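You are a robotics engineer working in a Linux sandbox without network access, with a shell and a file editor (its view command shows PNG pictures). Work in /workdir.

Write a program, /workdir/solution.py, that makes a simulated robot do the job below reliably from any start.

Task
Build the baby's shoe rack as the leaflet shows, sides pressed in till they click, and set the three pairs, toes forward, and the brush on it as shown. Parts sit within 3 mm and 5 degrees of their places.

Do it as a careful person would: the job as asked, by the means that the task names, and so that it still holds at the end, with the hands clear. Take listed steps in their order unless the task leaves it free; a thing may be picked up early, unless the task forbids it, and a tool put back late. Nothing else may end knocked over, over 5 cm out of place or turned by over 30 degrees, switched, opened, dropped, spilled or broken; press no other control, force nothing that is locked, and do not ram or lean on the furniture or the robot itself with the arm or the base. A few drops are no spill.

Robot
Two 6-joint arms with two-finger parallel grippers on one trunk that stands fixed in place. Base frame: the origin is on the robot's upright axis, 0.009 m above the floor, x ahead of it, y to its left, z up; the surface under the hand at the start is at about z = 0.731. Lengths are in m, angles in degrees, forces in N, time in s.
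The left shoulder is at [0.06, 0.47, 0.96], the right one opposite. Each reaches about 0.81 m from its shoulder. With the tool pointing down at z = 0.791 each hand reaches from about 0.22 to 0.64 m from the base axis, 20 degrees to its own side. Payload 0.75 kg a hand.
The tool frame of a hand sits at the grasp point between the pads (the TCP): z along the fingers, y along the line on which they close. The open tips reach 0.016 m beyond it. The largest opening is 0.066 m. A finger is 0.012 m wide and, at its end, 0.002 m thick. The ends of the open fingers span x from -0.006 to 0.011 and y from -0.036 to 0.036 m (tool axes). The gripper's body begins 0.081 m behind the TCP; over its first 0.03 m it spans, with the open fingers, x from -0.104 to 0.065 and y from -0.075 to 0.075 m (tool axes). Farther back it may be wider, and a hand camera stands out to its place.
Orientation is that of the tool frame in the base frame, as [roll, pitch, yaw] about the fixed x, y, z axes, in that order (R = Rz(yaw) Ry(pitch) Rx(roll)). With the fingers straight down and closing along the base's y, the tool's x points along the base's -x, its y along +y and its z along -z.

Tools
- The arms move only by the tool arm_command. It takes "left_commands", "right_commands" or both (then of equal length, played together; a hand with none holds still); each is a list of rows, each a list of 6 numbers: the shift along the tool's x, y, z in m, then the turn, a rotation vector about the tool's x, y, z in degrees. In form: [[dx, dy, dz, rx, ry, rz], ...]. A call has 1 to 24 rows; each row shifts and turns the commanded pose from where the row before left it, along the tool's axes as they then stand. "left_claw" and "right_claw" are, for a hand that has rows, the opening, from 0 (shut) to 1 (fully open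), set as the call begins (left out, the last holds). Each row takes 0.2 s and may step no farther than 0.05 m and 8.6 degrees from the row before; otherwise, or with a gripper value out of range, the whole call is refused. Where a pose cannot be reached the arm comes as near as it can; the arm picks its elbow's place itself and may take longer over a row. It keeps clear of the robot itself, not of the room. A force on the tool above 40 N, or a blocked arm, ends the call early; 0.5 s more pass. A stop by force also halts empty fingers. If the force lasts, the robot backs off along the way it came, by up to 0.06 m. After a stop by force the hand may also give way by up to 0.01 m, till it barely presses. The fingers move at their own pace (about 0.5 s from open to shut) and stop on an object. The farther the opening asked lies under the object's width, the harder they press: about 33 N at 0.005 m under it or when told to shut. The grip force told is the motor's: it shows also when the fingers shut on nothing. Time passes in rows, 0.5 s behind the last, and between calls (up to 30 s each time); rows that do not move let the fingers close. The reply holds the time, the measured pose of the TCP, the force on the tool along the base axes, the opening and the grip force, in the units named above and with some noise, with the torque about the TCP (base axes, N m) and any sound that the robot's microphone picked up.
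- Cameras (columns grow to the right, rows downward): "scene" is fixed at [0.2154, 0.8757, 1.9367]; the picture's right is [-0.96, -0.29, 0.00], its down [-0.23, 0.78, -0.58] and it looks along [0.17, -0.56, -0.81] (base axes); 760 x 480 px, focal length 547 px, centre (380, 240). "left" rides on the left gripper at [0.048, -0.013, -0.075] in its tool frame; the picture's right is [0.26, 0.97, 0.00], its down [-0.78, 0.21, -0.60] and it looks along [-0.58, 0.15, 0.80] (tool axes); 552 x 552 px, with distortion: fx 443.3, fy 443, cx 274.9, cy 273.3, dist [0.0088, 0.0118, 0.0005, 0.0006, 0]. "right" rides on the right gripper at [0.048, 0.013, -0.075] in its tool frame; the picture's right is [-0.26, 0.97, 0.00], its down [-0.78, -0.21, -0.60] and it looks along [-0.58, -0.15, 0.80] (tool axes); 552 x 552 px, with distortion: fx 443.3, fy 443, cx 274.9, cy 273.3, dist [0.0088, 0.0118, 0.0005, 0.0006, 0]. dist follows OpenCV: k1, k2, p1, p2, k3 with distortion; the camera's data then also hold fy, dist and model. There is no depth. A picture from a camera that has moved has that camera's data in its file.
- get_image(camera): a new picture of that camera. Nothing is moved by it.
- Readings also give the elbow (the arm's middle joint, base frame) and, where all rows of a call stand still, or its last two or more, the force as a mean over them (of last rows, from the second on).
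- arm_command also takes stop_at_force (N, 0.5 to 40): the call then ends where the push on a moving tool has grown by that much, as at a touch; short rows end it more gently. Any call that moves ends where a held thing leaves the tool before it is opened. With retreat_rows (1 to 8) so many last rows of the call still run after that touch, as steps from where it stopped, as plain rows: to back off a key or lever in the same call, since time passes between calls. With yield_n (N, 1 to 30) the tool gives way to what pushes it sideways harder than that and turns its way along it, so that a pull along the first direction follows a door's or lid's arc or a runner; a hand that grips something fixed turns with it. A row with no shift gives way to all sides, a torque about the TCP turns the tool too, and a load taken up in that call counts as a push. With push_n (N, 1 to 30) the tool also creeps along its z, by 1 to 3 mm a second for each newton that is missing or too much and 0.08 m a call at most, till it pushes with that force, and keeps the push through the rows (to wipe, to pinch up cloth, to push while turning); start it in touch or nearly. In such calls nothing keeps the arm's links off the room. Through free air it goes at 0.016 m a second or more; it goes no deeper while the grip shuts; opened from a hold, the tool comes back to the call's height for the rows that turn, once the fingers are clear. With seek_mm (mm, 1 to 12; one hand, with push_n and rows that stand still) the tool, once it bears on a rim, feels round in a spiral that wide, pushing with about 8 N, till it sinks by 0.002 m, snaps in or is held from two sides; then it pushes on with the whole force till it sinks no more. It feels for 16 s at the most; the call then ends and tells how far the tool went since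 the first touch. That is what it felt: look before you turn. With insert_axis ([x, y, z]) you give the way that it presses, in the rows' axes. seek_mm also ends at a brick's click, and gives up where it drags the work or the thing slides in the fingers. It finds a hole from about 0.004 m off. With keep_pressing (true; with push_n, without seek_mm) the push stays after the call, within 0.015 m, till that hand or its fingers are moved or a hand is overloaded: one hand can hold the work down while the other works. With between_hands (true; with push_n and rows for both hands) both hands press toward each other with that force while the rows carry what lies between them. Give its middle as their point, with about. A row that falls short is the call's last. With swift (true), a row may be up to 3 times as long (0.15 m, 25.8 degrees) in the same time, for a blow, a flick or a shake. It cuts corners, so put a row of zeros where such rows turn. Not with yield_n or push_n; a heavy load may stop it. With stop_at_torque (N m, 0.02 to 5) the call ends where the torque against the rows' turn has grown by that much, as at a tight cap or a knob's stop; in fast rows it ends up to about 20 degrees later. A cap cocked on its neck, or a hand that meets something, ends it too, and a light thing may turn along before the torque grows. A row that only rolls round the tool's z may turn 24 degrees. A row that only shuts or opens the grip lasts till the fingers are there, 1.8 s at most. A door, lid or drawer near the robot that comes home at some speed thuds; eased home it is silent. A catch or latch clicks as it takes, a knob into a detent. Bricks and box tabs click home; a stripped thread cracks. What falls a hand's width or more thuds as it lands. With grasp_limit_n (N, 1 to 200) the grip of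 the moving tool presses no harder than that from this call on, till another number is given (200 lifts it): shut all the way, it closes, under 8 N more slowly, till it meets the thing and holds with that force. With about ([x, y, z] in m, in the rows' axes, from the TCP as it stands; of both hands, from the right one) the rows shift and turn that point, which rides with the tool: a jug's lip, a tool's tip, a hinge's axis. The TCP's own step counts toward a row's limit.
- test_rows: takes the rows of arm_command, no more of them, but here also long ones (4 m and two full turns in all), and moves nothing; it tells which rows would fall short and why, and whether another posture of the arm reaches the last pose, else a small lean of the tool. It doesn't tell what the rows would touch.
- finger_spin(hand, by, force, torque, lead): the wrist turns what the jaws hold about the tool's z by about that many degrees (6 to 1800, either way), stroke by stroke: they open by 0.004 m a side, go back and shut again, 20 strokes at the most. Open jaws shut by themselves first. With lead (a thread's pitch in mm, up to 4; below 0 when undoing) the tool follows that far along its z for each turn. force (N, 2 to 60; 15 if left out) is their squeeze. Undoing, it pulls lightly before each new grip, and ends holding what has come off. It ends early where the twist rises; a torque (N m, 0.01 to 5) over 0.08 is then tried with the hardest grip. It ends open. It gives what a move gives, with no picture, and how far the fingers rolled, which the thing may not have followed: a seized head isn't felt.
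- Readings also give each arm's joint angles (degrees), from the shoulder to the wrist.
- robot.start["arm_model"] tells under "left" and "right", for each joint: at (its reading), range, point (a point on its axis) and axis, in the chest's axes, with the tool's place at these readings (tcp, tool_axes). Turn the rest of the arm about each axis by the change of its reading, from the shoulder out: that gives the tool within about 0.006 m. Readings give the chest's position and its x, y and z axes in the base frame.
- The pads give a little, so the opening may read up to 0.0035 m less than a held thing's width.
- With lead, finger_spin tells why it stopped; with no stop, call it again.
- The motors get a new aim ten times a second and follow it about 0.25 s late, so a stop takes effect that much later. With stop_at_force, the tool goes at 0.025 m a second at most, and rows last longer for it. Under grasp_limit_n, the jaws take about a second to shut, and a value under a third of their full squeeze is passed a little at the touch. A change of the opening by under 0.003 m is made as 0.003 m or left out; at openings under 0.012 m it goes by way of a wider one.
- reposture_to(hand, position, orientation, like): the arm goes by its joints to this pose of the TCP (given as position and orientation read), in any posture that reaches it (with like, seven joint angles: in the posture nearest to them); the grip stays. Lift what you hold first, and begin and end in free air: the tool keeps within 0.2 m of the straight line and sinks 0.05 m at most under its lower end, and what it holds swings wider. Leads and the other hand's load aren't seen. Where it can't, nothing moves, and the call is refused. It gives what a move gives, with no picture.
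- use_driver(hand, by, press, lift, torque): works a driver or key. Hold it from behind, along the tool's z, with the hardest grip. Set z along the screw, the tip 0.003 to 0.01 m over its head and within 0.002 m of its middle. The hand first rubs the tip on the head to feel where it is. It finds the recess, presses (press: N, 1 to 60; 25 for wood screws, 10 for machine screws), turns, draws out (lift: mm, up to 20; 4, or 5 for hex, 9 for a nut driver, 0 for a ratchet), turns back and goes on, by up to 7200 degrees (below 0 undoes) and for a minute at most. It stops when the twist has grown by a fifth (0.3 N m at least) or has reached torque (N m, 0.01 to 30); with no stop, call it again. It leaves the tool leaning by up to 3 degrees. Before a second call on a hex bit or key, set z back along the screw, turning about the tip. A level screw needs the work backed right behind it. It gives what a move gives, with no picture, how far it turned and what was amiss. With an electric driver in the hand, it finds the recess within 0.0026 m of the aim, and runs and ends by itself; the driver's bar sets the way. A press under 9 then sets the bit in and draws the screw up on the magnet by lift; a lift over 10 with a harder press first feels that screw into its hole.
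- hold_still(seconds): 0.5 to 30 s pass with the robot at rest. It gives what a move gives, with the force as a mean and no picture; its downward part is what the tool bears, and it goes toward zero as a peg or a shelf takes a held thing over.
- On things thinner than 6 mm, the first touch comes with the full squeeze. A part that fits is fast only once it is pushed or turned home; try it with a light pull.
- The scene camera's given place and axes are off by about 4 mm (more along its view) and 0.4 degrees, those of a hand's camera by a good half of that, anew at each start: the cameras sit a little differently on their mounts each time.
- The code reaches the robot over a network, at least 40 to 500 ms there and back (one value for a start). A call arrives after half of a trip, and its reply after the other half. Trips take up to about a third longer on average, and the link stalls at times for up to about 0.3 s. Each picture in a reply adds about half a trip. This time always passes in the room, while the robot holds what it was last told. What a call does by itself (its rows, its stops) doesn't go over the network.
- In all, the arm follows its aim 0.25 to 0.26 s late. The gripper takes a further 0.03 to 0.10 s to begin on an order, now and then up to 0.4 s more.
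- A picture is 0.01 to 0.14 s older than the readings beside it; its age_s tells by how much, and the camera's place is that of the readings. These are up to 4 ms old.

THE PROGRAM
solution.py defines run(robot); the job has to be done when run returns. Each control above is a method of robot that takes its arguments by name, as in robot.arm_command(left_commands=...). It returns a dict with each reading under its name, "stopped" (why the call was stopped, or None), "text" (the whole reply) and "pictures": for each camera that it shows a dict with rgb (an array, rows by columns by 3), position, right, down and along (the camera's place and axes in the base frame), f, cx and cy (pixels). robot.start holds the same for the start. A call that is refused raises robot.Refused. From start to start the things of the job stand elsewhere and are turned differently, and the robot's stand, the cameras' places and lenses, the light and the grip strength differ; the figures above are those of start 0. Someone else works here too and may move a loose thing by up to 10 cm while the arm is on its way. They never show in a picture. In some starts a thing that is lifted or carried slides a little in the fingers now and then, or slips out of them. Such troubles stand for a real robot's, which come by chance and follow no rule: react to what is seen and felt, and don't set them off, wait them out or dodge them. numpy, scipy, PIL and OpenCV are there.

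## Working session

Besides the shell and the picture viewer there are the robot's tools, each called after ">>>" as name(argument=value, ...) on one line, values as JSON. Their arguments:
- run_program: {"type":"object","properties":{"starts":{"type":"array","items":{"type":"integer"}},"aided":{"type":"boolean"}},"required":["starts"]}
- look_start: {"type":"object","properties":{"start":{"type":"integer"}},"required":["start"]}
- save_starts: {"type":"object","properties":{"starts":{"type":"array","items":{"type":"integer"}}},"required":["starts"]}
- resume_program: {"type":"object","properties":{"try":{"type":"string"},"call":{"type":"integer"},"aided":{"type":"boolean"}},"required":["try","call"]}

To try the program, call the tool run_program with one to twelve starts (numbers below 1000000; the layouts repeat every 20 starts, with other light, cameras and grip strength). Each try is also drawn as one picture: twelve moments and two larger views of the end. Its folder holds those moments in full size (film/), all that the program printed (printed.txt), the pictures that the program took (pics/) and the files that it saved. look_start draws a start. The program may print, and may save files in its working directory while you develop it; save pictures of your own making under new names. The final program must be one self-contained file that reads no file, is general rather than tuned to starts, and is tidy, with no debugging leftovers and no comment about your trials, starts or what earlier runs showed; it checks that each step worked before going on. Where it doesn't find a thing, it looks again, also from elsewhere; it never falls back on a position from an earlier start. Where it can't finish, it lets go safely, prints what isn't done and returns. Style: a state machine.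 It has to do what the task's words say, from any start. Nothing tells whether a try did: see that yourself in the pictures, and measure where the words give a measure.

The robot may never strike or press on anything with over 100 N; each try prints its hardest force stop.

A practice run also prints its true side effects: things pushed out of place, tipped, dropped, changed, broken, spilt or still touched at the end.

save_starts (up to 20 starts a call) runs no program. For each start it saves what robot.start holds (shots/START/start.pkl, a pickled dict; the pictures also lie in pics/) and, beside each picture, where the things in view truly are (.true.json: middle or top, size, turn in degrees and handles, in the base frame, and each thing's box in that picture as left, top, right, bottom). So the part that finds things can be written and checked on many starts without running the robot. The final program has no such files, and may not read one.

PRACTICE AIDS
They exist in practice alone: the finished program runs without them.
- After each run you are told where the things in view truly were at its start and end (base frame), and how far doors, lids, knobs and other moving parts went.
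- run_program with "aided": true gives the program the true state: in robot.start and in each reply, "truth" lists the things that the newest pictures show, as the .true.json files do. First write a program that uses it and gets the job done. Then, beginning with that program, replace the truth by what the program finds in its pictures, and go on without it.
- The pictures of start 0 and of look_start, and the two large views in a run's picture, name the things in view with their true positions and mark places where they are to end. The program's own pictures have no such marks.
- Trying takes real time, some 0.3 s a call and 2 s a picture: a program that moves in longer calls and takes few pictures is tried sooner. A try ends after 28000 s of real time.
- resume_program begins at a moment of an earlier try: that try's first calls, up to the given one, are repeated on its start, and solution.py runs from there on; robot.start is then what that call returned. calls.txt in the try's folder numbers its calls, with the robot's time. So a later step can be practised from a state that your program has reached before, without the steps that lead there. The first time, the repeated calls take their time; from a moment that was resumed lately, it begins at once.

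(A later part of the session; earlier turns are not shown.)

```bash
cd /workdir && cat src/10_geo.py src/20_shapes.py src/30_filter.py
```

```text
"""Builds the baby's shoe rack and sets the shoes and the brush on it.

Lengths are in millimetres and angles in radians. The world frame is the base
frame lowered or raised so that z = 0 is the table top. One Kalman filter holds
the errors of the arms and cameras together with the pose of every part; it is
fed by fitting the parts' outlines to the pictures.
"""
import contextlib
import copy
import functools
import itertools
from types import SimpleNamespace as Record

import cv2
import numpy as np
from scipy.ndimage import binary_fill_holes, gaussian_filter1d
from scipy.spatial.transform import Rotation

DEG = np.pi / 180
HANDS = ("left", "right")
UP = np.array([0.0, 0.0, 1.0])


# ---------------------------------------------------------------- geometry

def turn(axis, angle):
    c, s = np.cos(angle), np.sin(angle)
    i, j = (axis + 1) % 3, (axis + 2) % 3
    pose = np.eye(4)
    pose[i, i], pose[i, j], pose[j, i], pose[j, j] = c, -s, s, c
    return pose


def shift(x=0.0, y=0.0, z=0.0):
    pose = np.eye(4)
    pose[:3, 3] = x, y, z
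    return pose


def from_twist(twist):
    pose = shift(*twist[:3])
    pose[:3, :3] = cv2.Rodrigues(np.array(twist[3:], float))[0]
    return pose


def to_twist(pose):
    return np.concatenate([pose[:3, 3], Rotation.from_matrix(pose[:3, :3]).as_rotvec()])


def inverse(pose):
    out = np.eye(4)
    out[:3, :3] = pose[:3, :3].T
    out[:3, 3] = -pose[:3, 3] @ pose[:3, :3]
    return out


def apply(pose, points):
    return np.asarray(points) @ pose[:3, :3].T + pose[:3, 3]


def adjoint(pose):
    x, y, z = pose[:3, 3]
    out = np.zeros((6, 6))
    out[:3, :3] = out[3:, 3:] = pose[:3, :3]
    out[:3, 3:] = np.array([[0, -z, y], [z, 0, -x], [-y, x, 0]]) @ pose[:3, :3]
    return out


def norm(vectors):
    return np.sqrt(np.square(vectors).sum(-1))


def unit(vectors):
    return vectors / np.maximum(norm(vectors), 1e-12)[..., None]


def heading(pose):
    return np.arctan2(pose[1, 0], pose[0, 0])


def spread(x, y, z, roll, pitch, yaw):
    """Standard deviations of a pose, given in millimetres and degrees."""
    return np.array([x, y, z, roll * DEG, pitch * DEG, yaw * DEG])


def covariance(sigma, pose):
    """The covariance in a pose's own axes, for standard deviations along its parent's axes."""
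    root = np.kron(np.eye(2), pose[:3, :3].T) * sigma
    return root @ root.T


def corners(box):
    return np.array(list(itertools.product(*zip(box[:3], box[3:6]))), float)


# -------------------------------------------------------------- kinematics

SHOULDER = {"left": np.array([60.0, 470.0, 960.0]), "right": np.array([60.0, -470.0, 960.0])}
UPPER_ARM, FOREARM, HAND = np.array([59.55, 0.0, 300.0]), 300.0, 199.7
JOINT_AXES = (2, 1, 1, 0, 1, 0)
JOINT_LOW = np.array([-150, -35, 24, -150, 8, -171]) * DEG
JOINT_HIGH = np.array([150, 69.5, 168, 150, 122, 171]) * DEG


def links(q):
    """Frames of the six joints and of the tool, relative to the shoulder."""
    waist = turn(2, q[0])
    shoulder = waist @ turn(1, q[1])
    elbow = shoulder @ shift(*UPPER_ARM) @ turn(1, q[2] - np.pi / 2)
    forearm = elbow @ shift(FOREARM) @ turn(0, q[3])
    wrist = forearm @ turn(1, q[4])
    flange = wrist @ turn(0, q[5])
    return np.array([waist, shoulder, elbow, forearm, wrist, flange,
                     flange @ shift(HAND) @ turn(1, np.pi / 2)])


def solve_joints(tool):
    """Joint angles for a tool pose relative to the shoulder, or None if it is too far."""
    wrist = tool[:3, 3] - HAND * tool[:3, 2]
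    reach, upper = norm(wrist), norm(UPPER_ARM)
    if not 50 < reach < upper + FOREARM:
        return None
    rise = np.arcsin(wrist[2] / reach)
    at_shoulder = np.arccos((upper ** 2 + reach ** 2 - FOREARM ** 2) / (2 * upper * reach))
    at_wrist = np.arccos((FOREARM ** 2 + reach ** 2 - upper ** 2) / (2 * FOREARM * reach))
    waist = np.arctan2(wrist[1], wrist[0])
    shoulder = np.arctan2(UPPER_ARM[2], UPPER_ARM[0]) - rise - at_shoulder
    rest = (turn(2, waist) @ turn(1, at_wrist - rise)).T @ tool @ turn(1, -np.pi / 2)
    return np.array([waist, shoulder, at_wrist - rise + np.pi / 2 - shoulder,
                     np.arctan2(rest[1, 0], -rest[2, 0]), np.arccos(min(1, max(-1, rest[0, 0]))),
                     np.arctan2(rest[0, 1], rest[0, 2])])


def joint_jacobian(frames):
    """Motion of the tool point per joint, along the world's axes."""
    axes = frames[range(6), :3, JOINT_AXES]
    return np.hstack([np.cross(axes, frames[6, :3, 3] - frames[:6, :3, 3]), axes]).T


def gravity_torque(frames, load=0.0):
    """Torque (N m) that the arm's weight and a load (kg) put on each joint."""
    axes, origins = frames[range(6), :3, JOINT_AXES], frames[:6, :3, 3]
    torque = np.zeros(6)
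    for link, mass, centre in ((1, 0.79, (20, 0, 226)), (2, 0.32, (106, 0, 0)),
                               (3, 0.41, (-49, 7, 0)), (4, 0.12, (47, 0, 11)),
                               (5, 0.60, (112, 0, 9)), (5, load, (HAND, 0, 0))):
        lever = (apply(frames[link], centre) - origins)[:link + 1]
        moment = lever[:, 0] * axes[:link + 1, 1] - lever[:, 1] * axes[:link + 1, 0]
        torque[:link + 1] += 0.00981 * mass * moment
    return torque


# ------------------------------------------------------------------ shapes

TABLE, WOOD, MINT, WHITE, YELLOW, RED, TEAL, DARK = range(8)
GROOVE_X, GROOVE_FLOOR, PLINTH_TOP = 105.0, 5.4, 16.0
NOTCH_Y = (-110.0, -78.0, -46.0, -14.0, 20.0, 52.0, 84.0, 116.0)
STEP_HEIGHT = (40.0, 95.0)
HOLDER_X, HOLDER_FLOOR = 24.0, 5.0
# How well one fit can tell the pose of a shape with exact edges, and of one that is only roughly modelled.
FINE, ROUGH = spread(0.12, 0.12, 0.15, 0.06, 0.06, 0.04), spread(0.35, 0.4, 0.6, 0.8, 2, 0.6)


class BoxShape:
    """A body made of boxes, each (x0, x1, y0, y1, z0, z1, paint, edge radii)."""

    def __init__(self, name, *boxes, error=FINE):
        self.name, self.error = name, error
        self.boxes = np.array([box[0:6:2] + box[1:6:2] for box in boxes], float)
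        self.paints = np.array([box[6] for box in boxes])
        self.paint = self.paints[0]
        self.bounds = np.concatenate([self.boxes[:, :3].min(0), self.boxes[:, 3:].max(0)])
        self.solids = self.bounds[None]
        rows = np.array([row for box, given in zip(self.boxes, boxes)
                         for row in self.edge_samples(box, given[6], given[7])])
        self.point, self.face, self.flank = rows[:, 0:3], rows[:, 3:6], rows[:, 6:9]
        self.radius, self.edge_paint = rows[:, 9:10], rows[:, 10].astype(int)
        self.close_only = rows[:, 11] > 0

    def edge_samples(self, box, paint, radii):
        same = self.boxes[self.paints == paint]
        for (axis, a, b), sign_a, sign_b in itertools.product(((0, 2, 1), (1, 2, 0), (2, 1, 0)),
                                                              (-1, 1), (-1, 1)):
            length = box[3 + axis] - box[axis]
            count = int(np.sqrt(length) * 1.9 - 3.4)
            face, flank = np.eye(3)[a] * sign_a, np.eye(3)[b] * sign_b
            for index in range(3 * count) if length > 40 else range(1, 3 * count, 3):
                point = np.where(face + flank > 0, box[3:], box[:3])
                point[axis] += 1.5 + (index + 0.5) / (3 * count) * (length - 3)
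                beside = point + 0.1 * np.array([face - flank, flank - face, face + flank])
                inside = (beside[:, None] > same[:, :3]) & (beside[:, None] < same[:, 3:])
                if not inside.all(2).any():
                    yield [*point, *face, *flank, radii[axis], paint, index % 3 != 1]

    def outline(self, eye):
        """The edge samples that face an eye, given in the body's frame."""
        sight, distance = unit(eye - self.point), norm(eye - self.point)
        on_face, on_flank = (sight * self.face).sum(1), (sight * self.flank).sum(1)
        crease = (on_face > 0) & (on_flank > 0)
        along, diagonal = np.cross(self.face, self.flank), self.face + self.flank
        out = unit(np.cross(along, sight))
        out *= np.sign((out * np.where(crease[:, None], self.flank - self.face, diagonal)).sum(1))[:, None]
        point = self.point + self.radius * (np.where(crease[:, None], diagonal * 0.707, out) - diagonal)
        steepness = np.where(crease, np.minimum(on_face, on_flank), np.maximum(on_face, on_flank))
        keep = (steepness > np.minimum(0.15, distance / 2400)) & ~(self.close_only & (distance > 135))
        return Record(point=point[keep], probe=self.point[keep], along=along[keep], out=out[keep],
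                      paint=self.edge_paint[keep], crease=crease[keep])


# Cross-sections of a shoe's upper, toe first: y, middle x, half width, lower z, upper z.
SHOE_SECTIONS = np.array([
    [-50.7, 6.8, 1.5, 15.4, 22.7], [-49.0, 6.4, 7.1, 14.4, 21.7], [-43.0, 5.6, 11.9, 12.3, 19.9],
    [-33.0, 4.2, 15.4, 9.4, 18.2], [-20.0, 2.6, 17.7, 7.3, 19.9], [-6.0, 1.2, 15.3, 6.6, 24.8],
    [10.0, 0.1, 14.3, 7.1, 30.0], [27.0, -0.6, 14.0, 8.4, 30.8], [41.0, -0.8, 12.5, 10.5, 29.4],
    [48.5, -0.9, 9.5, 11.9, 27.3], [52.1, -1.0, 2.0, 12.6, 24.1]])
# Its strap: both y, middle x, half width, lower z, upper z; then the roundness of upper and strap.
SHOE_STRAP = np.array([-9.4, -1.0, -0.2, 17.6, 8.0, 32.2, 0.47, 0.88])


class ShoeShape:
    """A shoe with its toe toward -y; the toe curves toward +x or -x as `curve` is 1 or -1."""

    name, error = "shoe", ROUGH

    def __init__(self, paint, curve, slimness=1.0):
        self.paint, self.curve, self.slimness = paint, curve, slimness
        self.boxes = np.array([[-14, -8, 0, 14, 51, 27], [2.5 * curve - 17.5, -36, 0, 2.5 * curve + 17.5, -8, 19],
                               [5.5 * curve - 11, -51, 0, 5.5 * curve + 11, -36, 20]])
        self.solids, self.paints = self.boxes, np.full(3, paint)
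        self.bounds = np.array([2 * curve - 19, -52.5, 0, 2 * curve + 19, 52.5, 28])
        steps = np.arange(0, len(SHOE_SECTIONS) - 0.9, 1 / 3)
        sections = [np.interp(steps, range(len(column)), column) for column in SHOE_SECTIONS.T]
        self.grid = self.arches(*np.array(sections)[:, :, None], SHOE_STRAP[6])
        self.normal = unit(np.cross(np.gradient(self.grid, axis=0), np.gradient(self.grid, axis=1))) * curve
        self.strap = self.arches(SHOE_STRAP[:2, None], *SHOE_STRAP[2:6], SHOE_STRAP[7])

    def arches(self, y, middle, half, low, high, roundness):
        angle = np.linspace(0, np.pi, 15)
        x = middle + half * np.sign(np.cos(angle)) * np.abs(np.cos(angle)) ** roundness
        z = low + (high - low) * np.abs(np.sin(angle)) ** roundness
        return np.stack(np.broadcast_arrays(x * self.curve * self.slimness, y, z), -1)

    def outline(self, eye):
        """The rim of the coloured upper as the eye sees it, and the edges of the strap."""
        facing = (unit(eye - self.grid) * self.normal).sum(2)
        pieces = []
        for a, b in ((np.s_[:-1, :], np.s_[1:, :]), (np.s_[:, :-1], np.s_[:, 1:])):
            flips = facing[a] * facing[b] < 0
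            share = (facing[a][flips] / (facing[a][flips] - facing[b][flips]))[:, None]
            point, out = (v[a][flips] * (1 - share) + v[b][flips] * share for v in (self.grid, self.normal))
            pieces.append((point, np.cross(out, eye - point), out, self.paint))
        for side in (0, -1):
            seen, welt = facing[:, side] > 0, self.grid[:, side]
            pieces.append((welt[seen], np.gradient(welt, axis=0)[seen], self.normal[seen, side] - UP, self.paint))
        for arch, sign in zip(self.strap, (-1, 1)):
            along = unit(np.gradient(arch, axis=0))
            seen = (np.cross([0, self.curve, 0], along) * unit(eye - arch)).sum(1) > 0.45
            seen[[0, 7, -1]] = False
            pieces.append((arch[seen], along[seen], arch[seen] * 0 + [0, sign, 0], WHITE))
        point, along, out = (np.vstack([piece[i] for piece in pieces]) for i in range(3))
        paint = np.concatenate([np.full(len(piece[0]), piece[3]) for piece in pieces])
        return Record(point=point, probe=point, along=unit(along), out=out, paint=paint,
                      crease=np.zeros(len(point), bool))


def bar_shape(name, height, paint):
    rounded = (1.5, 1.0, 1.0)
    return BoxShape(name, (-125, 125, -8, 8, 8, height, paint, rounded),
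                    *[(x0, x1, -8, 8, 0, 8, paint, rounded)
                      for x0, x1 in ((-125, -110.5), (-99.5, 99.5), (110.5, 125))])


def side_boxes(x=0.0, z=0.0):
    ends = sorted([-130, 0, 0, 130] + [y + half for y in NOTCH_Y for half in (-8.5, 8.5)])
    low, high = z + np.array(STEP_HEIGHT) - 8
    teeth = [(y0, y1, (low, high)[y1 > 0], z + STEP_HEIGHT[y1 > 0], WHITE, (2.5, 0.3, 0.3))
             for y0, y1 in zip(ends[::2], ends[1::2])]
    plates = [(-130, 130, z, low, WHITE, SHARP), (0, 130, low, high, WHITE, SHARP)]
    return [(x - 5, x + 5, *box) for box in plates + teeth]


def grooved_board(half_width, groove, floor, front):
    lands = ((-half_width, -groove - 5.5), (5.5 - groove, groove - 5.5), (groove + 5.5, half_width))
    return [(-half_width, half_width, -130.7, 140, 0, floor, WOOD, SHARP),
            (-half_width, half_width, -140, -130.7, 0, 16, front, SHARP),
            (-half_width, half_width, 130.7, 140, floor, 16, WOOD, SHARP),
            *[(x0, x1, -130.7, 130.7, floor, 16, WOOD, SHARP) for x0, x1 in lands]]


SHARP = (0.0, 0.0, 0.0)
PLINTH = BoxShape("plinth", *grooved_board(125, GROOVE_X, GROOVE_FLOOR, MINT))
HOLDER = BoxShape("holder", *grooved_board(40, HOLDER_X, HOLDER_FLOOR, WOOD))
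FULL_HOLDER = BoxShape("full holder", *grooved_board(40, HOLDER_X, HOLDER_FLOOR, WOOD),
                       *side_boxes(-HOLDER_X, HOLDER_FLOOR), *side_boxes(HOLDER_X, HOLDER_FLOOR))
SIDE = BoxShape("side", *side_boxes())
SIDE.solids = np.array([[-5, -130, 0, 5, 0, STEP_HEIGHT[0]], [-5, 0, 0, 5, 130, STEP_HEIGHT[1]]])
SLAT, RAIL = bar_shape("slat", 16, WOOD), bar_shape("rail", 32, MINT)
BRUSH = BoxShape("brush", (-11, 11, -45, 45, 14, 26, WOOD, (2, 2, 8)), (-9, 9, -42, 42, 0, 14, DARK, SHARP),
                 error=ROUGH)
LEAFLET = BoxShape("leaflet", (-210, 210, 0, 2, 0, 305, WHITE, SHARP))
GUIDED = (SIDE, SLAT, RAIL)
SHOES = {(paint, curve): ShoeShape(paint, curve) for paint in (YELLOW, RED, TEAL) for curve in (1, -1)}


def long_axis(shape):
    return int(shape.bounds[4] > shape.bounds[3])


def resting(shape, face):
    """The pose of a shape that lies on the table after `face` quarter turns round its length."""
    pose = turn(long_axis(shape), face * np.pi / 2) @ shift(z=-shape.bounds[5] / 2)
    return shift(z=-apply(pose, corners(shape.bounds))[:, 2].min()) @ pose


# The finger on the +y side with the gripper shut, in the tool frame: its hull, and the three
# edges that its camera sees against the room (start, way, outward direction).
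FINGER_HULL = np.array([[x, y, z] for z, xs, ys in ((16, (-1.6, 8.5), (0, 1.9)), (-26, (-17, 16.8), (4.3, 20.2)),
                                                    (-42, (-23, 24), (6, 24)), (-62, (-18, 19), (8, 24)))
                        for x in xs for y in ys])
FINGER_EDGES = np.array([[[8.63, 0.04, 16.26], [-10.13, -0.18, -0.36], [0, 0, 1]],
                         [[8.29, 1.98, 15.82], [7.03, 15.34, -35.06], [0, 1, 1]],
                         [[-1.63, -0.12, 15.9], [-12.77, 3.6, -34.9], [-1, 0, 0]]])
FINGERTIP = np.array([3.5, 0.0, 16.0])


def finger_points(points, gap):
    """Points of the shut +y finger, moved to both fingers at an opening."""
    moved = points + [0, gap / 2, 0]
    return np.array([moved, moved * [1, -1, 1]])


class FingerShape:
    """The outline of both fingers at a given opening."""

    name, error = "fingers", FINE

    def __init__(self, gap):
        self.gap = gap

    def outline(self, eye):
        share = np.tile(np.linspace(0.12, 0.9, 12), 3)[:, None]
        start, way, out = np.repeat(FINGER_EDGES, 12, 0).transpose(1, 0, 2)
        point = np.vstack(finger_points(start + share * way, self.gap))
        return Record(point=point, probe=point, along=np.vstack(finger_points(unit(way), 0)),
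                      out=np.vstack(finger_points(out, 0)), paint=np.full(len(point), DARK),
                      crease=np.zeros(len(point), bool))


# --------------------------------------------------------------- estimator

class Belief:
    """A Kalman filter whose state is handed out in blocks."""

    def __init__(self):
        self.x, self.cov = np.zeros(0), np.zeros((0, 0))

    def add(self, sigma):
        block = slice(len(self.x), len(self.x) + len(sigma))
        self.x, self.cov = np.pad(self.x, (0, len(sigma))), np.pad(self.cov, (0, len(sigma)))
        self.fade(block, sigma)
        return block

    def fade(self, block, sigma, keep=0.0):
        """Lets a block forget its value, all of it or all but the share `keep`."""
        self.x[block] *= keep
        self.cov[block, :] *= keep
        self.cov[:, block] *= keep
        self.cov[block, block] += np.diag(np.square(sigma)) * (1 - keep ** 2)

    def substitute(self, block, jacobian):
        """Gives a block a new meaning: its error is now `jacobian` times the state's error."""
        self.x[block] = 0
        self.cov[block, :] = jacobian @ self.cov
        self.cov[:, block] = self.cov @ jacobian.T

    def fuse(self, jacobian, information, pull):
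        """Takes in a measurement of `jacobian` times the state, in information form."""
        cross = self.cov @ jacobian.T
        gain = cross @ np.linalg.inv(np.eye(len(pull)) + information @ jacobian @ cross)
        self.x += gain @ pull
        self.cov -= gain @ information @ cross.T
        self.cov = (self.cov + self.cov.T) / 2


class Frame:
    """An uncertain pose, relative to a parent frame or to the world."""

    def __init__(self, belief, parent, local, sigma):
        self.belief, self.parent, self.nominal = belief, parent, local
        self.block = belief.add(sigma)

    @property
    def local(self):
        return self.nominal @ from_twist(self.belief.x[self.block])

    @property
    def pose(self):
        return self.parent.pose @ self.local if self.parent else self.local

    def jacobian(self):
        """Twist of this frame, in its own axes, per change of the state."""
        out = np.zeros((6, len(self.belief.x)))
        out[:, self.block] = np.eye(6)
        return out + adjoint(inverse(self.local)) @ self.parent.jacobian() if self.parent else out

    def relative(self, other):
        if other is None:
            return self.pose, self.jacobian()
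        pose = inverse(other.pose) @ self.pose
        return pose, self.jacobian() - adjoint(inverse(pose)) @ other.jacobian()

    def doubt(self, other=None):
        jacobian = self.relative(other)[1]
        return np.sqrt(np.abs(np.diag(jacobian @ self.belief.cov @ jacobian.T)))

    def attach(self, parent):
        self.nominal, jacobian = self.relative(parent)
        self.parent = parent
        self.belief.substitute(self.block, jacobian)

    def put(self, parent, local, sigma):
        self.parent, self.nominal = parent, local
        self.belief.fade(self.block, np.zeros(6))
        self.blur(sigma)

    def blur(self, sigma):
        """Adds doubt, given along the parent's axes."""
        self.nominal = self.local
        self.belief.x[self.block] = 0
        self.belief.cov[self.block, self.block] += covariance(sigma, self.nominal)
```

```bash
cd /workdir && cat src/40_vision.py src/50_arm.py
```

```text
# ------------------------------------------------------------------ vision

class Palette:
    """What each paint looks like to one camera: log(R/G), log(B/G) and log brightness."""

    def __init__(self):
        self.mean = np.array([[-0.18, 0.12, 4.5], [0.2, -0.38, 4.9], [-0.25, -0.2, 5.0], [0.03, -0.08, 5.1],
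                              [0.22, -1.15, 4.8], [0.95, -0.05, 4.3], [-0.7, -0.03, 4.5], [0.02, -0.05, 3.6]])
        self.sigma = np.array([[0.09, 0.1, 0.45], [0.1, 0.15, 0.5], [0.1, 0.1, 0.4], [0.05, 0.08, 0.35],
                               [0.15, 0.25, 0.5], [0.25, 0.25, 0.5], [0.18, 0.15, 0.5], [0.09, 0.1, 0.35]])
        self.learned = np.zeros(len(self.mean))

    @staticmethod
    def features(rgb):
        red, green, blue = np.moveaxis(np.log(rgb.astype(np.float32) + 6), -1, 0)
        return np.stack([red - green, blue - green, (red + green + blue) / 3], -1)

    def classify(self, rgb):
        """The probability of each paint, along a new last axis."""
        features = self.features(rgb)
        weight = np.stack([(1 + np.square((features - mean) / sigma).sum(-1) / 8) ** -5.5 / sigma.prod()
                           for mean, sigma in zip(np.float32(self.mean), np.float32(self.sigma))], -1)
        return weight / weight.sum(-1, keepdims=True)

    def learn(self, paint, rgb):
        if len(rgb) >= 20:
            self.learned[paint] += 1
            rate = max(0.1, 1 / (self.learned[paint] + 0.3))
            change = rate * (np.median(self.features(rgb), 0) - self.mean[paint])
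            self.mean[paint] += change
            if paint in (TABLE, WOOD, MINT):
                self.mean[self.learned == 0] += change / 3


class View:
    """One picture without its lens distortion, with the camera's frame and palette."""

    def __init__(self, picture, camera):
        self.camera = camera
        self.focal = np.array([picture["f"], picture.get("fy", picture["f"])], float)
        self.centre = np.array([picture["cx"], picture["cy"]]) - 0.5
        rgb = np.ascontiguousarray(picture["rgb"], np.uint8)
        if picture.get("dist") is not None:
            matrix = np.vstack([np.column_stack([np.diag(self.focal), self.centre]), UP])
            rgb = cv2.undistort(rgb, matrix, np.array(picture["dist"], float))
        self.rgb = rgb
        self.chances, self.fits = None, {}
        self.follow_camera()

    def follow_camera(self):
        self.pose = self.camera.frame.pose
        self.clear = np.zeros(self.rgb.shape[:2], np.uint8)
        self.clear[6:-6, 6:-6] = 1

    def chance(self, paints):
        """For each pixel, the probability that it shows one of the paints."""
        if self.chances is None:
            self.chances = np.uint8(255 * self.camera.palette.classify(cv2.blur(self.rgb, (2, 2))))
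        return np.float32(self.chances[..., paints].sum(2)) / 255

    def shows(self, points):
        pixels = self.pixels(points)
        return points[:, 2].max() > 30 and (pixels.max(0) > 0).all() and (pixels.min(0) < self.clear.shape[::-1]).all()

    def learn_colours(self, fit):
        edges = fit.edges
        inside, outside = (sample(self.rgb, edges.pixel + step * edges.normal) for step in (-3, 9))
        for paint in set(edges.paint) - {DARK}:
            self.camera.palette.learn(paint, inside[fit.hit & (edges.paint == paint)])
        self.camera.palette.learn(TABLE, outside[fit.hit & (edges.beyond == TABLE)])

    def pixels(self, points):
        """Pixels of points given in the camera's frame."""
        return points[..., :2] / np.maximum(points[..., 2:], 3.0) * self.focal + self.centre

    def rays(self, pixels):
        return np.column_stack([(pixels - self.centre) / self.focal, np.ones(len(pixels))])

    def cover(self, mask, points, margin):
        """Blanks the convex hull of points, given in the camera's frame, in a mask."""
        points = points[points[:, 2] > 10]
        if len(points):
            hull = cv2.convexHull(np.clip(self.pixels(points), -2e4, 2e4).astype(np.int32))
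            cv2.fillConvexPoly(mask, hull, 0)
            cv2.polylines(mask, [hull], True, 0, 2 * margin + 1)


def sample(image, pixels, mode=cv2.INTER_LINEAR):
    if not pixels.size:
        return np.zeros(pixels.shape[:-1] + image.shape[2:])
    grid = np.float32(pixels if pixels.ndim == 3 else pixels[None])
    return cv2.remap(image, grid, None, mode).reshape(pixels.shape[:-1] + image.shape[2:])


def cast(rays, bodies):
    """Depth and paint of what camera rays meet; bodies are (shape, pose in the camera)."""
    depth, paint = np.full(len(rays), np.inf), np.full(len(rays), TABLE)

    def entry(boxes, origin, slope):
        low, high = (boxes[:, :3] - origin) * slope[:, None], (boxes[:, 3:] - origin) * slope[:, None]
        near, far = np.minimum(low, high).max(2), np.maximum(low, high).min(2)
        return np.where((near < far) & (far > 0), near, np.inf)

    for shape, pose in bodies:
        origin, slope = inverse(pose)[:3, 3], 1 / (rays @ pose[:3, :3] + 1e-12)
        which = np.flatnonzero(entry(shape.bounds[None], origin, slope)[:, 0] < depth)
        if len(which):
            near = entry(shape.boxes, origin, slope[which])
            nearer = near.min(1) < depth[which]
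            depth[which[nearer]], paint[which[nearer]] = near.min(1)[nearer], shape.paints[near.argmin(1)][nearer]
    return depth, paint


def expected_edges(view, shape, pose, others):
    """Where a shape at a pose in the camera should show edges, and how they move with it."""
    line = shape.outline(inverse(pose)[:3, 3])
    point = apply(pose, line.point)
    pixel = view.pixels(point)
    along = view.pixels(point + 0.1 * line.along @ pose[:3, :3].T) - pixel
    normal = unit(along)[:, ::-1] * [1, -1]
    normal *= np.sign(((view.pixels(point + 0.1 * line.out @ pose[:3, :3].T) - pixel) * normal).sum(1))[:, None]
    keep = (point[:, 2] > 25) & (norm(along) * point[:, 2] > 0.03 * view.focal[0])
    keep = np.flatnonzero(keep & (sample(view.clear, pixel, cv2.INTER_NEAREST) > 0))
    probe = apply(pose, line.probe[keep])
    beside = view.pixels(probe) + np.reshape([0.02, 3.0, -3.0], (3, 1, 1)) * normal[keep]
    rays = view.rays(beside.reshape(-1, 2))
    depth, paint = (v.reshape(3, -1) for v in cast(rays, others))
    seen = (depth[[0, 2]] > probe[:, 2] - 2).all(0) & (depth[1] > probe[:, 2] - 6)
    if isinstance(shape, BoxShape):
        own_depth, own_paint = (v.reshape(3, -1) for v in cast(rays, [(shape, pose)]))
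        seen &= own_depth[0] > probe[:, 2] - 1
        paint = np.where(own_depth < depth, own_paint, paint)
    keep, beyond = keep[seen], paint[1][seen]
    point, normal = point[keep], normal[keep]
    lever = normal * view.focal / point[:, 2:]
    lever = np.column_stack([lever, -(lever * point[:, :2]).sum(1) / point[:, 2]]) @ pose[:3, :3]
    return Record(pixel=pixel[keep], normal=normal, paint=line.paint[keep], beyond=beyond,
                  crease=line.crease[keep], point=line.point[keep],
                  motion=np.hstack([lever, np.cross(line.point[keep], lever)]))


def found_edges(view, edges, reach):
    """The likeliest colour steps along each edge's normal: their offsets and their merits."""
    steps = np.arange(-reach - 4, reach + 4.1, 0.5)
    grid = edges.pixel[:, None] + steps[:, None] * edges.normal[:, None]
    along = (edges.normal[:, ::-1] * [1.3, -1.3])[:, None]
    colour = sum(np.float32(sample(view.rgb, grid + k * along)) for k in (-1, 0, 1)) / 3
    slope = norm(gaussian_filter1d(colour, 1.5, axis=1, order=1))
    colour = gaussian_filter1d(colour, 1.2, axis=1)
    strength = slope / (colour.mean(2) + 25)
    peak = (slope > np.roll(slope, 1, 1)) & (slope >= np.roll(slope, -1, 1)) & (strength > 0.008)
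    peak &= (np.abs(steps) <= reach) & (sample(view.clear, grid, cv2.INTER_NEAREST) > 0)
    row, at = np.nonzero(peak)
    inside, outside = colour[row, at - 4], colour[row, at + 4]
    own, beyond, each = edges.paint[row], edges.beyond[row], np.arange(len(row))
    within, without = view.camera.palette.classify(np.array([inside, outside]))
    contrast = np.where(own == beyond, np.where(inside.sum(1) > outside.sum(1), 1.0, 0.5),
                        1 - 0.6 * without[each, own])
    merit, offset = np.zeros(peak.shape), np.zeros(peak.shape)
    merit[row, at] = np.tanh(strength[row, at] / 0.035) * np.sqrt(within[each, own]) * contrast
    before, top, after = slope[row, at - 1], slope[row, at], slope[row, at + 1]
    offset[row, at] = steps[at] + 0.25 * (before - after) / (before - 2 * top + after)
    best = np.argsort(-merit, 1)[:, :3 if reach < 12 else 6]
    return np.take_along_axis(offset, best, 1), np.take_along_axis(merit, best, 1)


def search_twist(motion, offset, merit, width):
    """Anneals a swarm of whitened twists toward the one that explains the most edges."""
    random = np.random.default_rng(0)
    rows = random.permutation(len(motion))[:140]
    motion, offset, merit = (np.float32(v[rows]) for v in (motion, offset, merit))
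    swarm = 1.2 * random.standard_normal((1500 if width > 12 else 200, 6))
    blur = width / 2.5
    while True:
        miss = (np.float32(swarm) @ motion.T)[:, None] - offset.T
        score = (merit.T / (1 + np.square(miss / max(blur, 1.0)))).max(1).mean(1) - 0.004 * np.square(swarm).sum(1)
        elite = swarm[np.argsort(-score)[:16]]
        if blur < 1.0:
            return elite[0]
        step = np.linalg.cholesky(np.linalg.inv(6 * np.eye(6) + 6 * motion.T @ motion / len(motion) / blur ** 2))
        swarm = np.vstack([elite, np.repeat(elite, 14, 0) + random.standard_normal((224, 6)) @ step.T])
        blur *= 0.65


def plainness(edges):
    """How surely each edge shows: creases, like paints and edges in the shade of a foot count less."""
    return np.where(edges.crease | (edges.paint == edges.beyond) | (edges.point[:, 2] < 4), 0.25, 1.0)


def softening(information, shape):
    """The factor that keeps one fit from claiming more than the model of a shape is good for."""
    return np.linalg.inv(np.eye(6) + information * np.square(shape.error))


def fit_shape(view, shape, pose, cov, others):
    """Fits a shape to a view from a pose in the camera with that covariance.

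    Gives None if too little of it is in sight, else the share of its edges that were found
    and the measured twist in information form.
    """
    root = np.linalg.cholesky(cov + np.diag(np.square(shape.error)))
    twist = np.zeros(6)
    for stage in range(4):
        edges = expected_edges(view, shape, pose @ from_twist(twist), others)
        if len(edges.pixel) < 10:
            return None
        motion = edges.motion @ root
        width = np.percentile(norm(motion), 90)
        offset, merit = found_edges(view, edges, 4 if stage else int(min(3 * width + 3, 130)))
        offset += (edges.motion @ twist)[:, None]
        state = search_twist(motion, offset, merit, width) if stage == 0 and width > 1.5 \
            else np.linalg.solve(root, twist)
        precision = np.where(edges.crease, 0.3, 1.0) / (0.25 + 0.006 * len(motion))
        for tolerance in (2.0, 1.4, 1.0, 0.8):
            miss = offset - (motion @ state)[:, None]
            agreement = merit / (1 + np.square(miss / tolerance) / 2) ** 2
            target, weight = offset[range(len(miss)), agreement.argmax(1)], agreement.max(1) * precision
            state = np.linalg.solve(np.eye(6) + motion.T * weight @ motion, motion.T * weight @ target)
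        moved, twist = np.abs(edges.motion @ (root @ state - twist)).max(), root @ state
        if moved < 2.5:
            break
    hit = ((np.abs(miss) < 1.0 + 0.5 * norm(edges.motion[:, :3])[:, None]) & (merit > 0.25)).any(1)
    information, pull = edges.motion.T * weight @ edges.motion, edges.motion.T * weight @ target
    soften, plain = softening(information, shape), plainness(edges)
    return Record(share=np.average(hit, weights=plain), count=plain.sum(), twist=twist, surprise=norm(state),
                  information=soften @ information, pull=soften @ pull, edges=edges, hit=hit,
                  quality=agreement.max(1).mean())


# -------------------------------------------------------------------- arms

JOINT_OFFSET = np.array([1.5, 0.6, 0.6, 3.5, 2.2, 3.5]) * DEG
JOINT_SLACK = np.array([0.02, 0.02, 0.02, 0.05, 0.05, 0.05]) * DEG
FRICTION = np.array([0.25, 0.66, 0.42, 0.14, 0.12, 0.28]) * DEG
SAG = np.array([0.0, 0.147, 0.172, 0.8, 0.6, 4.0]) * DEG
COMPLIANCE = np.array([1.3, 0.26, 0.27, 1.2, 1.0, 4.0]) * DEG
RUN_UP, MOST_BIAS = 0.55 * DEG, spread(7, 7, 7, 1, 1, 1)
OPEN, SOFT_GRIP = 66.0, 15

# Spheres (x, y, z, radius) round the gripper's body and its cameras, in the tool frame.
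GRIPPER = np.array([*[(x, y, -93, 16) for x in (-17, 17) for y in (-63, -40, -15, 15, 40, 63)], (0, 0, -125, 42),
                    (0, 0, -165, 36), (0, 0, -200, 40), (50, -10, -84, 17), (50, 10, -84, 17),
                    (-78, 0, -112, 33), (-45, 0, -125, 22)], float)
FINGER_SKIN = np.vstack([np.linspace(FINGER_HULL[i], FINGER_HULL[i + 4], 11 if i < 4 else 3, endpoint=False)
                         for i in range(12)])


class Trouble(Exception):
    """A step did not work out."""


class Tool(Frame):
    """Where a hand truly is, given its joint readings and the estimated errors of its arm."""

    def __init__(self, belief, base, hand):
        self.belief = belief
        self.shoulder = Frame(belief, base, shift(*SHOULDER[hand]), spread(3, 3, 2, 0.3, 0.3, 0.1))
        self.offset, self.slack = belief.add(JOINT_OFFSET), belief.add(JOINT_SLACK)
        self.q = np.zeros(6)

    @property
    def error(self):
        return self.belief.x[self.offset] + self.belief.x[self.slack]

    def frames(self, q):
        return self.shoulder.pose @ links(q + self.error)

    @property
    def pose(self):
        return self.frames(self.q)[6]

    def jacobian(self):
        frames = links(self.q + self.error)
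        out = adjoint(inverse(frames[6])) @ self.shoulder.jacobian()
        out[:, self.offset] = out[:, self.slack] = np.kron(np.eye(2), frames[6, :3, :3].T) @ joint_jacobian(frames)
        return out

    def solver(self, leeway=0.0):
        """A function that gives the joint readings for a true pose, or None if out of range."""
        to_shoulder, error = inverse(self.shoulder.pose), self.error
        low, high = JOINT_LOW - 4 * leeway, JOINT_HIGH + leeway

        def solve(pose):
            q = solve_joints(to_shoulder @ pose)
            return q - error if q is not None and ((low < q - error) & (q - error < high)).all() else None
        return solve


def read_pose(reply, hand):
    pose = shift(*1000 * np.array(reply[hand + "_position"]))
    pose[:3, :3] = Rotation.from_euler("xyz", reply[hand + "_orientation"], degrees=True).as_matrix()
    return pose


def picture_pose(picture):
    pose = shift(*1000 * np.array(picture["position"]))
    pose[:3, :3] = Rotation.from_matrix(np.transpose([picture[k] for k in ("right", "down", "along")])).as_matrix()
    return pose


class Arm:
    """Drives one arm by its joints, making up for their sag and friction."""

    def __init__(self, room, hand):
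        self.room, self.hand = room, hand
        self.sign = 1 if hand == "left" else -1
        self.tool = Tool(room.belief, room.base, hand)
        self.fingers = Frame(room.belief, self.tool, np.eye(4), spread(0.15, 0.15, 0.2, 0.3, 0.3, 0.3))
        start = room.robot.start
        self.mount = inverse(read_pose(start, hand)) @ picture_pose(start["pictures"][hand])
        frame = Frame(room.belief, self.tool, self.mount, spread(2.5, 2.5, 3, 0.3, 0.3, 0.3))
        self.camera = Record(name=hand, frame=frame, palette=Palette(), arm=self, shots=0)
        self.camera.view = View(start["pictures"][hand], self.camera)
        self.rest = np.array([13 + 27 * self.sign, -30, 135, 0, 60, 0]) * DEG
        self.held = self.grasp = None
        # The held part as the hand's own camera sees it, which errs in the same way throughout a hold.
        self.glimpse = Frame(room.belief, None, np.eye(4), np.zeros(6))
        self.way = np.zeros(6)
        self.read(start)
        self.restart(self.tool.q, False)

    def restart(self, q, synced):
        """Takes the robot to aim at `q`; `synced` tells whether that is known exactly."""
        self.target, self.aim, self.commanded, self.synced = q, q, links(q)[6], synced
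        self.bias, self.lessons = np.zeros(6), 0

    def read(self, reply):
        self.note_pose(read_pose(reply, self.hand))
        self.gap = 1000 * reply[self.hand + "_finger_gap"]
        self.force = np.array(reply.get(self.hand + "_mean force", reply[self.hand + "_contact_force"]))

    def note_pose(self, pose):
        q = solve_joints(shift(*-SHOULDER[self.hand]) @ pose)
        if q is not None:
            self.tool.q = q

    def reposture(self, q):
        """Goes to joint angles by the robot's own planner, which leaves the aim exactly known."""
        pose = shift(*SHOULDER[self.hand]) @ links(q)[6]
        like = np.insert(q * [-self.sign, 1, 1, -self.sign, 1, -self.sign], 2, 0) / DEG
        self.room.call("reposture_to", hand=self.hand, position=(pose[:3, 3] / 1000).tolist(), like=like.tolist(),
                       orientation=Rotation.from_matrix(pose[:3, :3]).as_euler("xyz", degrees=True).tolist())
        self.restart(q, True)

    def rows_to(self, aim):
        """As few rows as take the commanded pose to an aim along a straight line of the joints."""
        for count in itertools.count(1):
            poses = [self.commanded]
            for q in np.linspace(self.aim, aim, count + 1)[1:]:
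                pose = links(q)[6]
                poses.append(shift(*pose[:3, 3]) @ from_twist(self.bias) @ shift(*-pose[:3, 3]) @ pose)
            steps = np.array([to_twist(inverse(a) @ b) for a, b in zip(poses, poses[1:])])
            if norm(steps[:, :3]).max() < 46 and norm(steps[:, 3:]).max() < 8.2 * DEG:
                self.aim, self.commanded = aim, poses[-1]
                return (steps / spread(1000, 1000, 1000, 1, 1, 1)).tolist()

    def send(self, aims, gap, **options):
        rows = [row for aim in aims for row in self.rows_to(aim)]
        if gap is not None:
            options[self.hand + "_claw"] = float(np.clip(gap / OPEN, 0, 1))
        for first in range(0, len(rows), 24):
            reply = self.room.call("arm_command", **{self.hand + "_commands": rows[first:first + 24]}, **options)
            if reply["stopped"] or "out of reach" in reply["text"]:
                self.restart(self.tool.q, False)
                raise Trouble(f"the {self.hand} arm was stopped: {reply['stopped'] or 'out of reach'}")

    def follow(self, path, gap=None, push=0.0, pause=1):
        """Takes the joint readings along a path; `push` is a downward force, one or one a point."""
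        aims = []
        for q, force in zip(path, np.broadcast_to(push, len(path))):
            frames = links(q + self.tool.error)
            strain = -COMPLIANCE * joint_jacobian(frames)[2] * force / 1000
            self.way = np.clip(self.way + (q - self.target + strain) / (0.08 * DEG), -1, 1)
            load = MASS[self.held.shape.name] if self.held else 0.0
            aims.append(q + FRICTION * self.way - SAG * gravity_torque(frames, load) + strain)
            self.target = q
        self.send(aims + aims[-1:] * pause, gap)

    def grip(self, gap, pause=3):
        soft = self.held and self.held.shape.name == "shoe"
        self.send([self.aim] * pause, gap, grasp_limit_n=SOFT_GRIP if soft else 200)

    def holds(self):
        return abs(self.gap + 1 - self.grasp.width) < max(5, 0.33 * self.grasp.width)

    def joints(self, pose):
        q = self.tool.solver(1.5 * DEG)(pose)
        if q is None:
            raise Trouble(f"the {self.hand} arm can't reach")
        return q

    def line(self, goal, step):
        """Joint readings along the straight line from the last target to a pose."""
        start = self.tool.frames(self.target)[6]
        twist = to_twist(inverse(start) @ goal)
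        count = int(max(norm(twist[:3]), 150 * norm(twist[3:])) / step) + 1
        return [self.joints(start @ from_twist(twist * share)) for share in np.arange(1, count + 1) / count]

    def glide(self, goal, step=9.0, **options):
        self.follow(self.line(goal, step), **options)

    def learn(self):
        """In free air: puts a share of what the tool fell short by into the later aims."""
        self.lessons += 1
        short = joint_jacobian(links(self.tool.q)) @ (self.target - self.tool.q)
        self.bias = np.clip(self.bias + short / (min(self.lessons, 4) + 0.5), -MOST_BIAS, MOST_BIAS)

    def home_in(self, goal, points, tolerance, tries=5):
        """Comes down on a pose until the tool's `points` lie level with their places.

        Each joint makes a run-up from the same side every time, so its friction repeats.
        """
        q = self.joints(goal)
        back = self.joints(shift(z=10) @ goal) - q
        back = np.where(back < 0, -1, 1) * np.maximum(np.abs(back), RUN_UP)
        for attempt in range(tries):
            self.follow([q + share * back for share in (1, 1, 1, 0.65, 0.35, 0.12, 0)], pause=2)
            self.learn()
            miss = apply(self.tool.pose, points) - apply(goal, points)
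            if norm(miss * [1, 1, 0.4]).max() < tolerance + 0.15 * attempt:
                break
        return miss

    def spheres(self, q):
        """Centres and radii of spheres round the gripper's body and the arm."""
        frames = self.tool.frames(q)
        shoulder, elbow, wrist = frames[1:4, :3, 3]
        limbs = np.vstack([np.linspace(wrist, elbow, 8)[1:], np.linspace(elbow, shoulder, 6)[1:-1]])
        return np.vstack([apply(frames[6], GRIPPER[:, :3]), limbs]), np.r_[GRIPPER[:, 3], [36] * 6, [55] * 5]


MASS = {"side": 0.12, "slat": 0.04, "rail": 0.08, "shoe": 0.03, "brush": 0.03}
```

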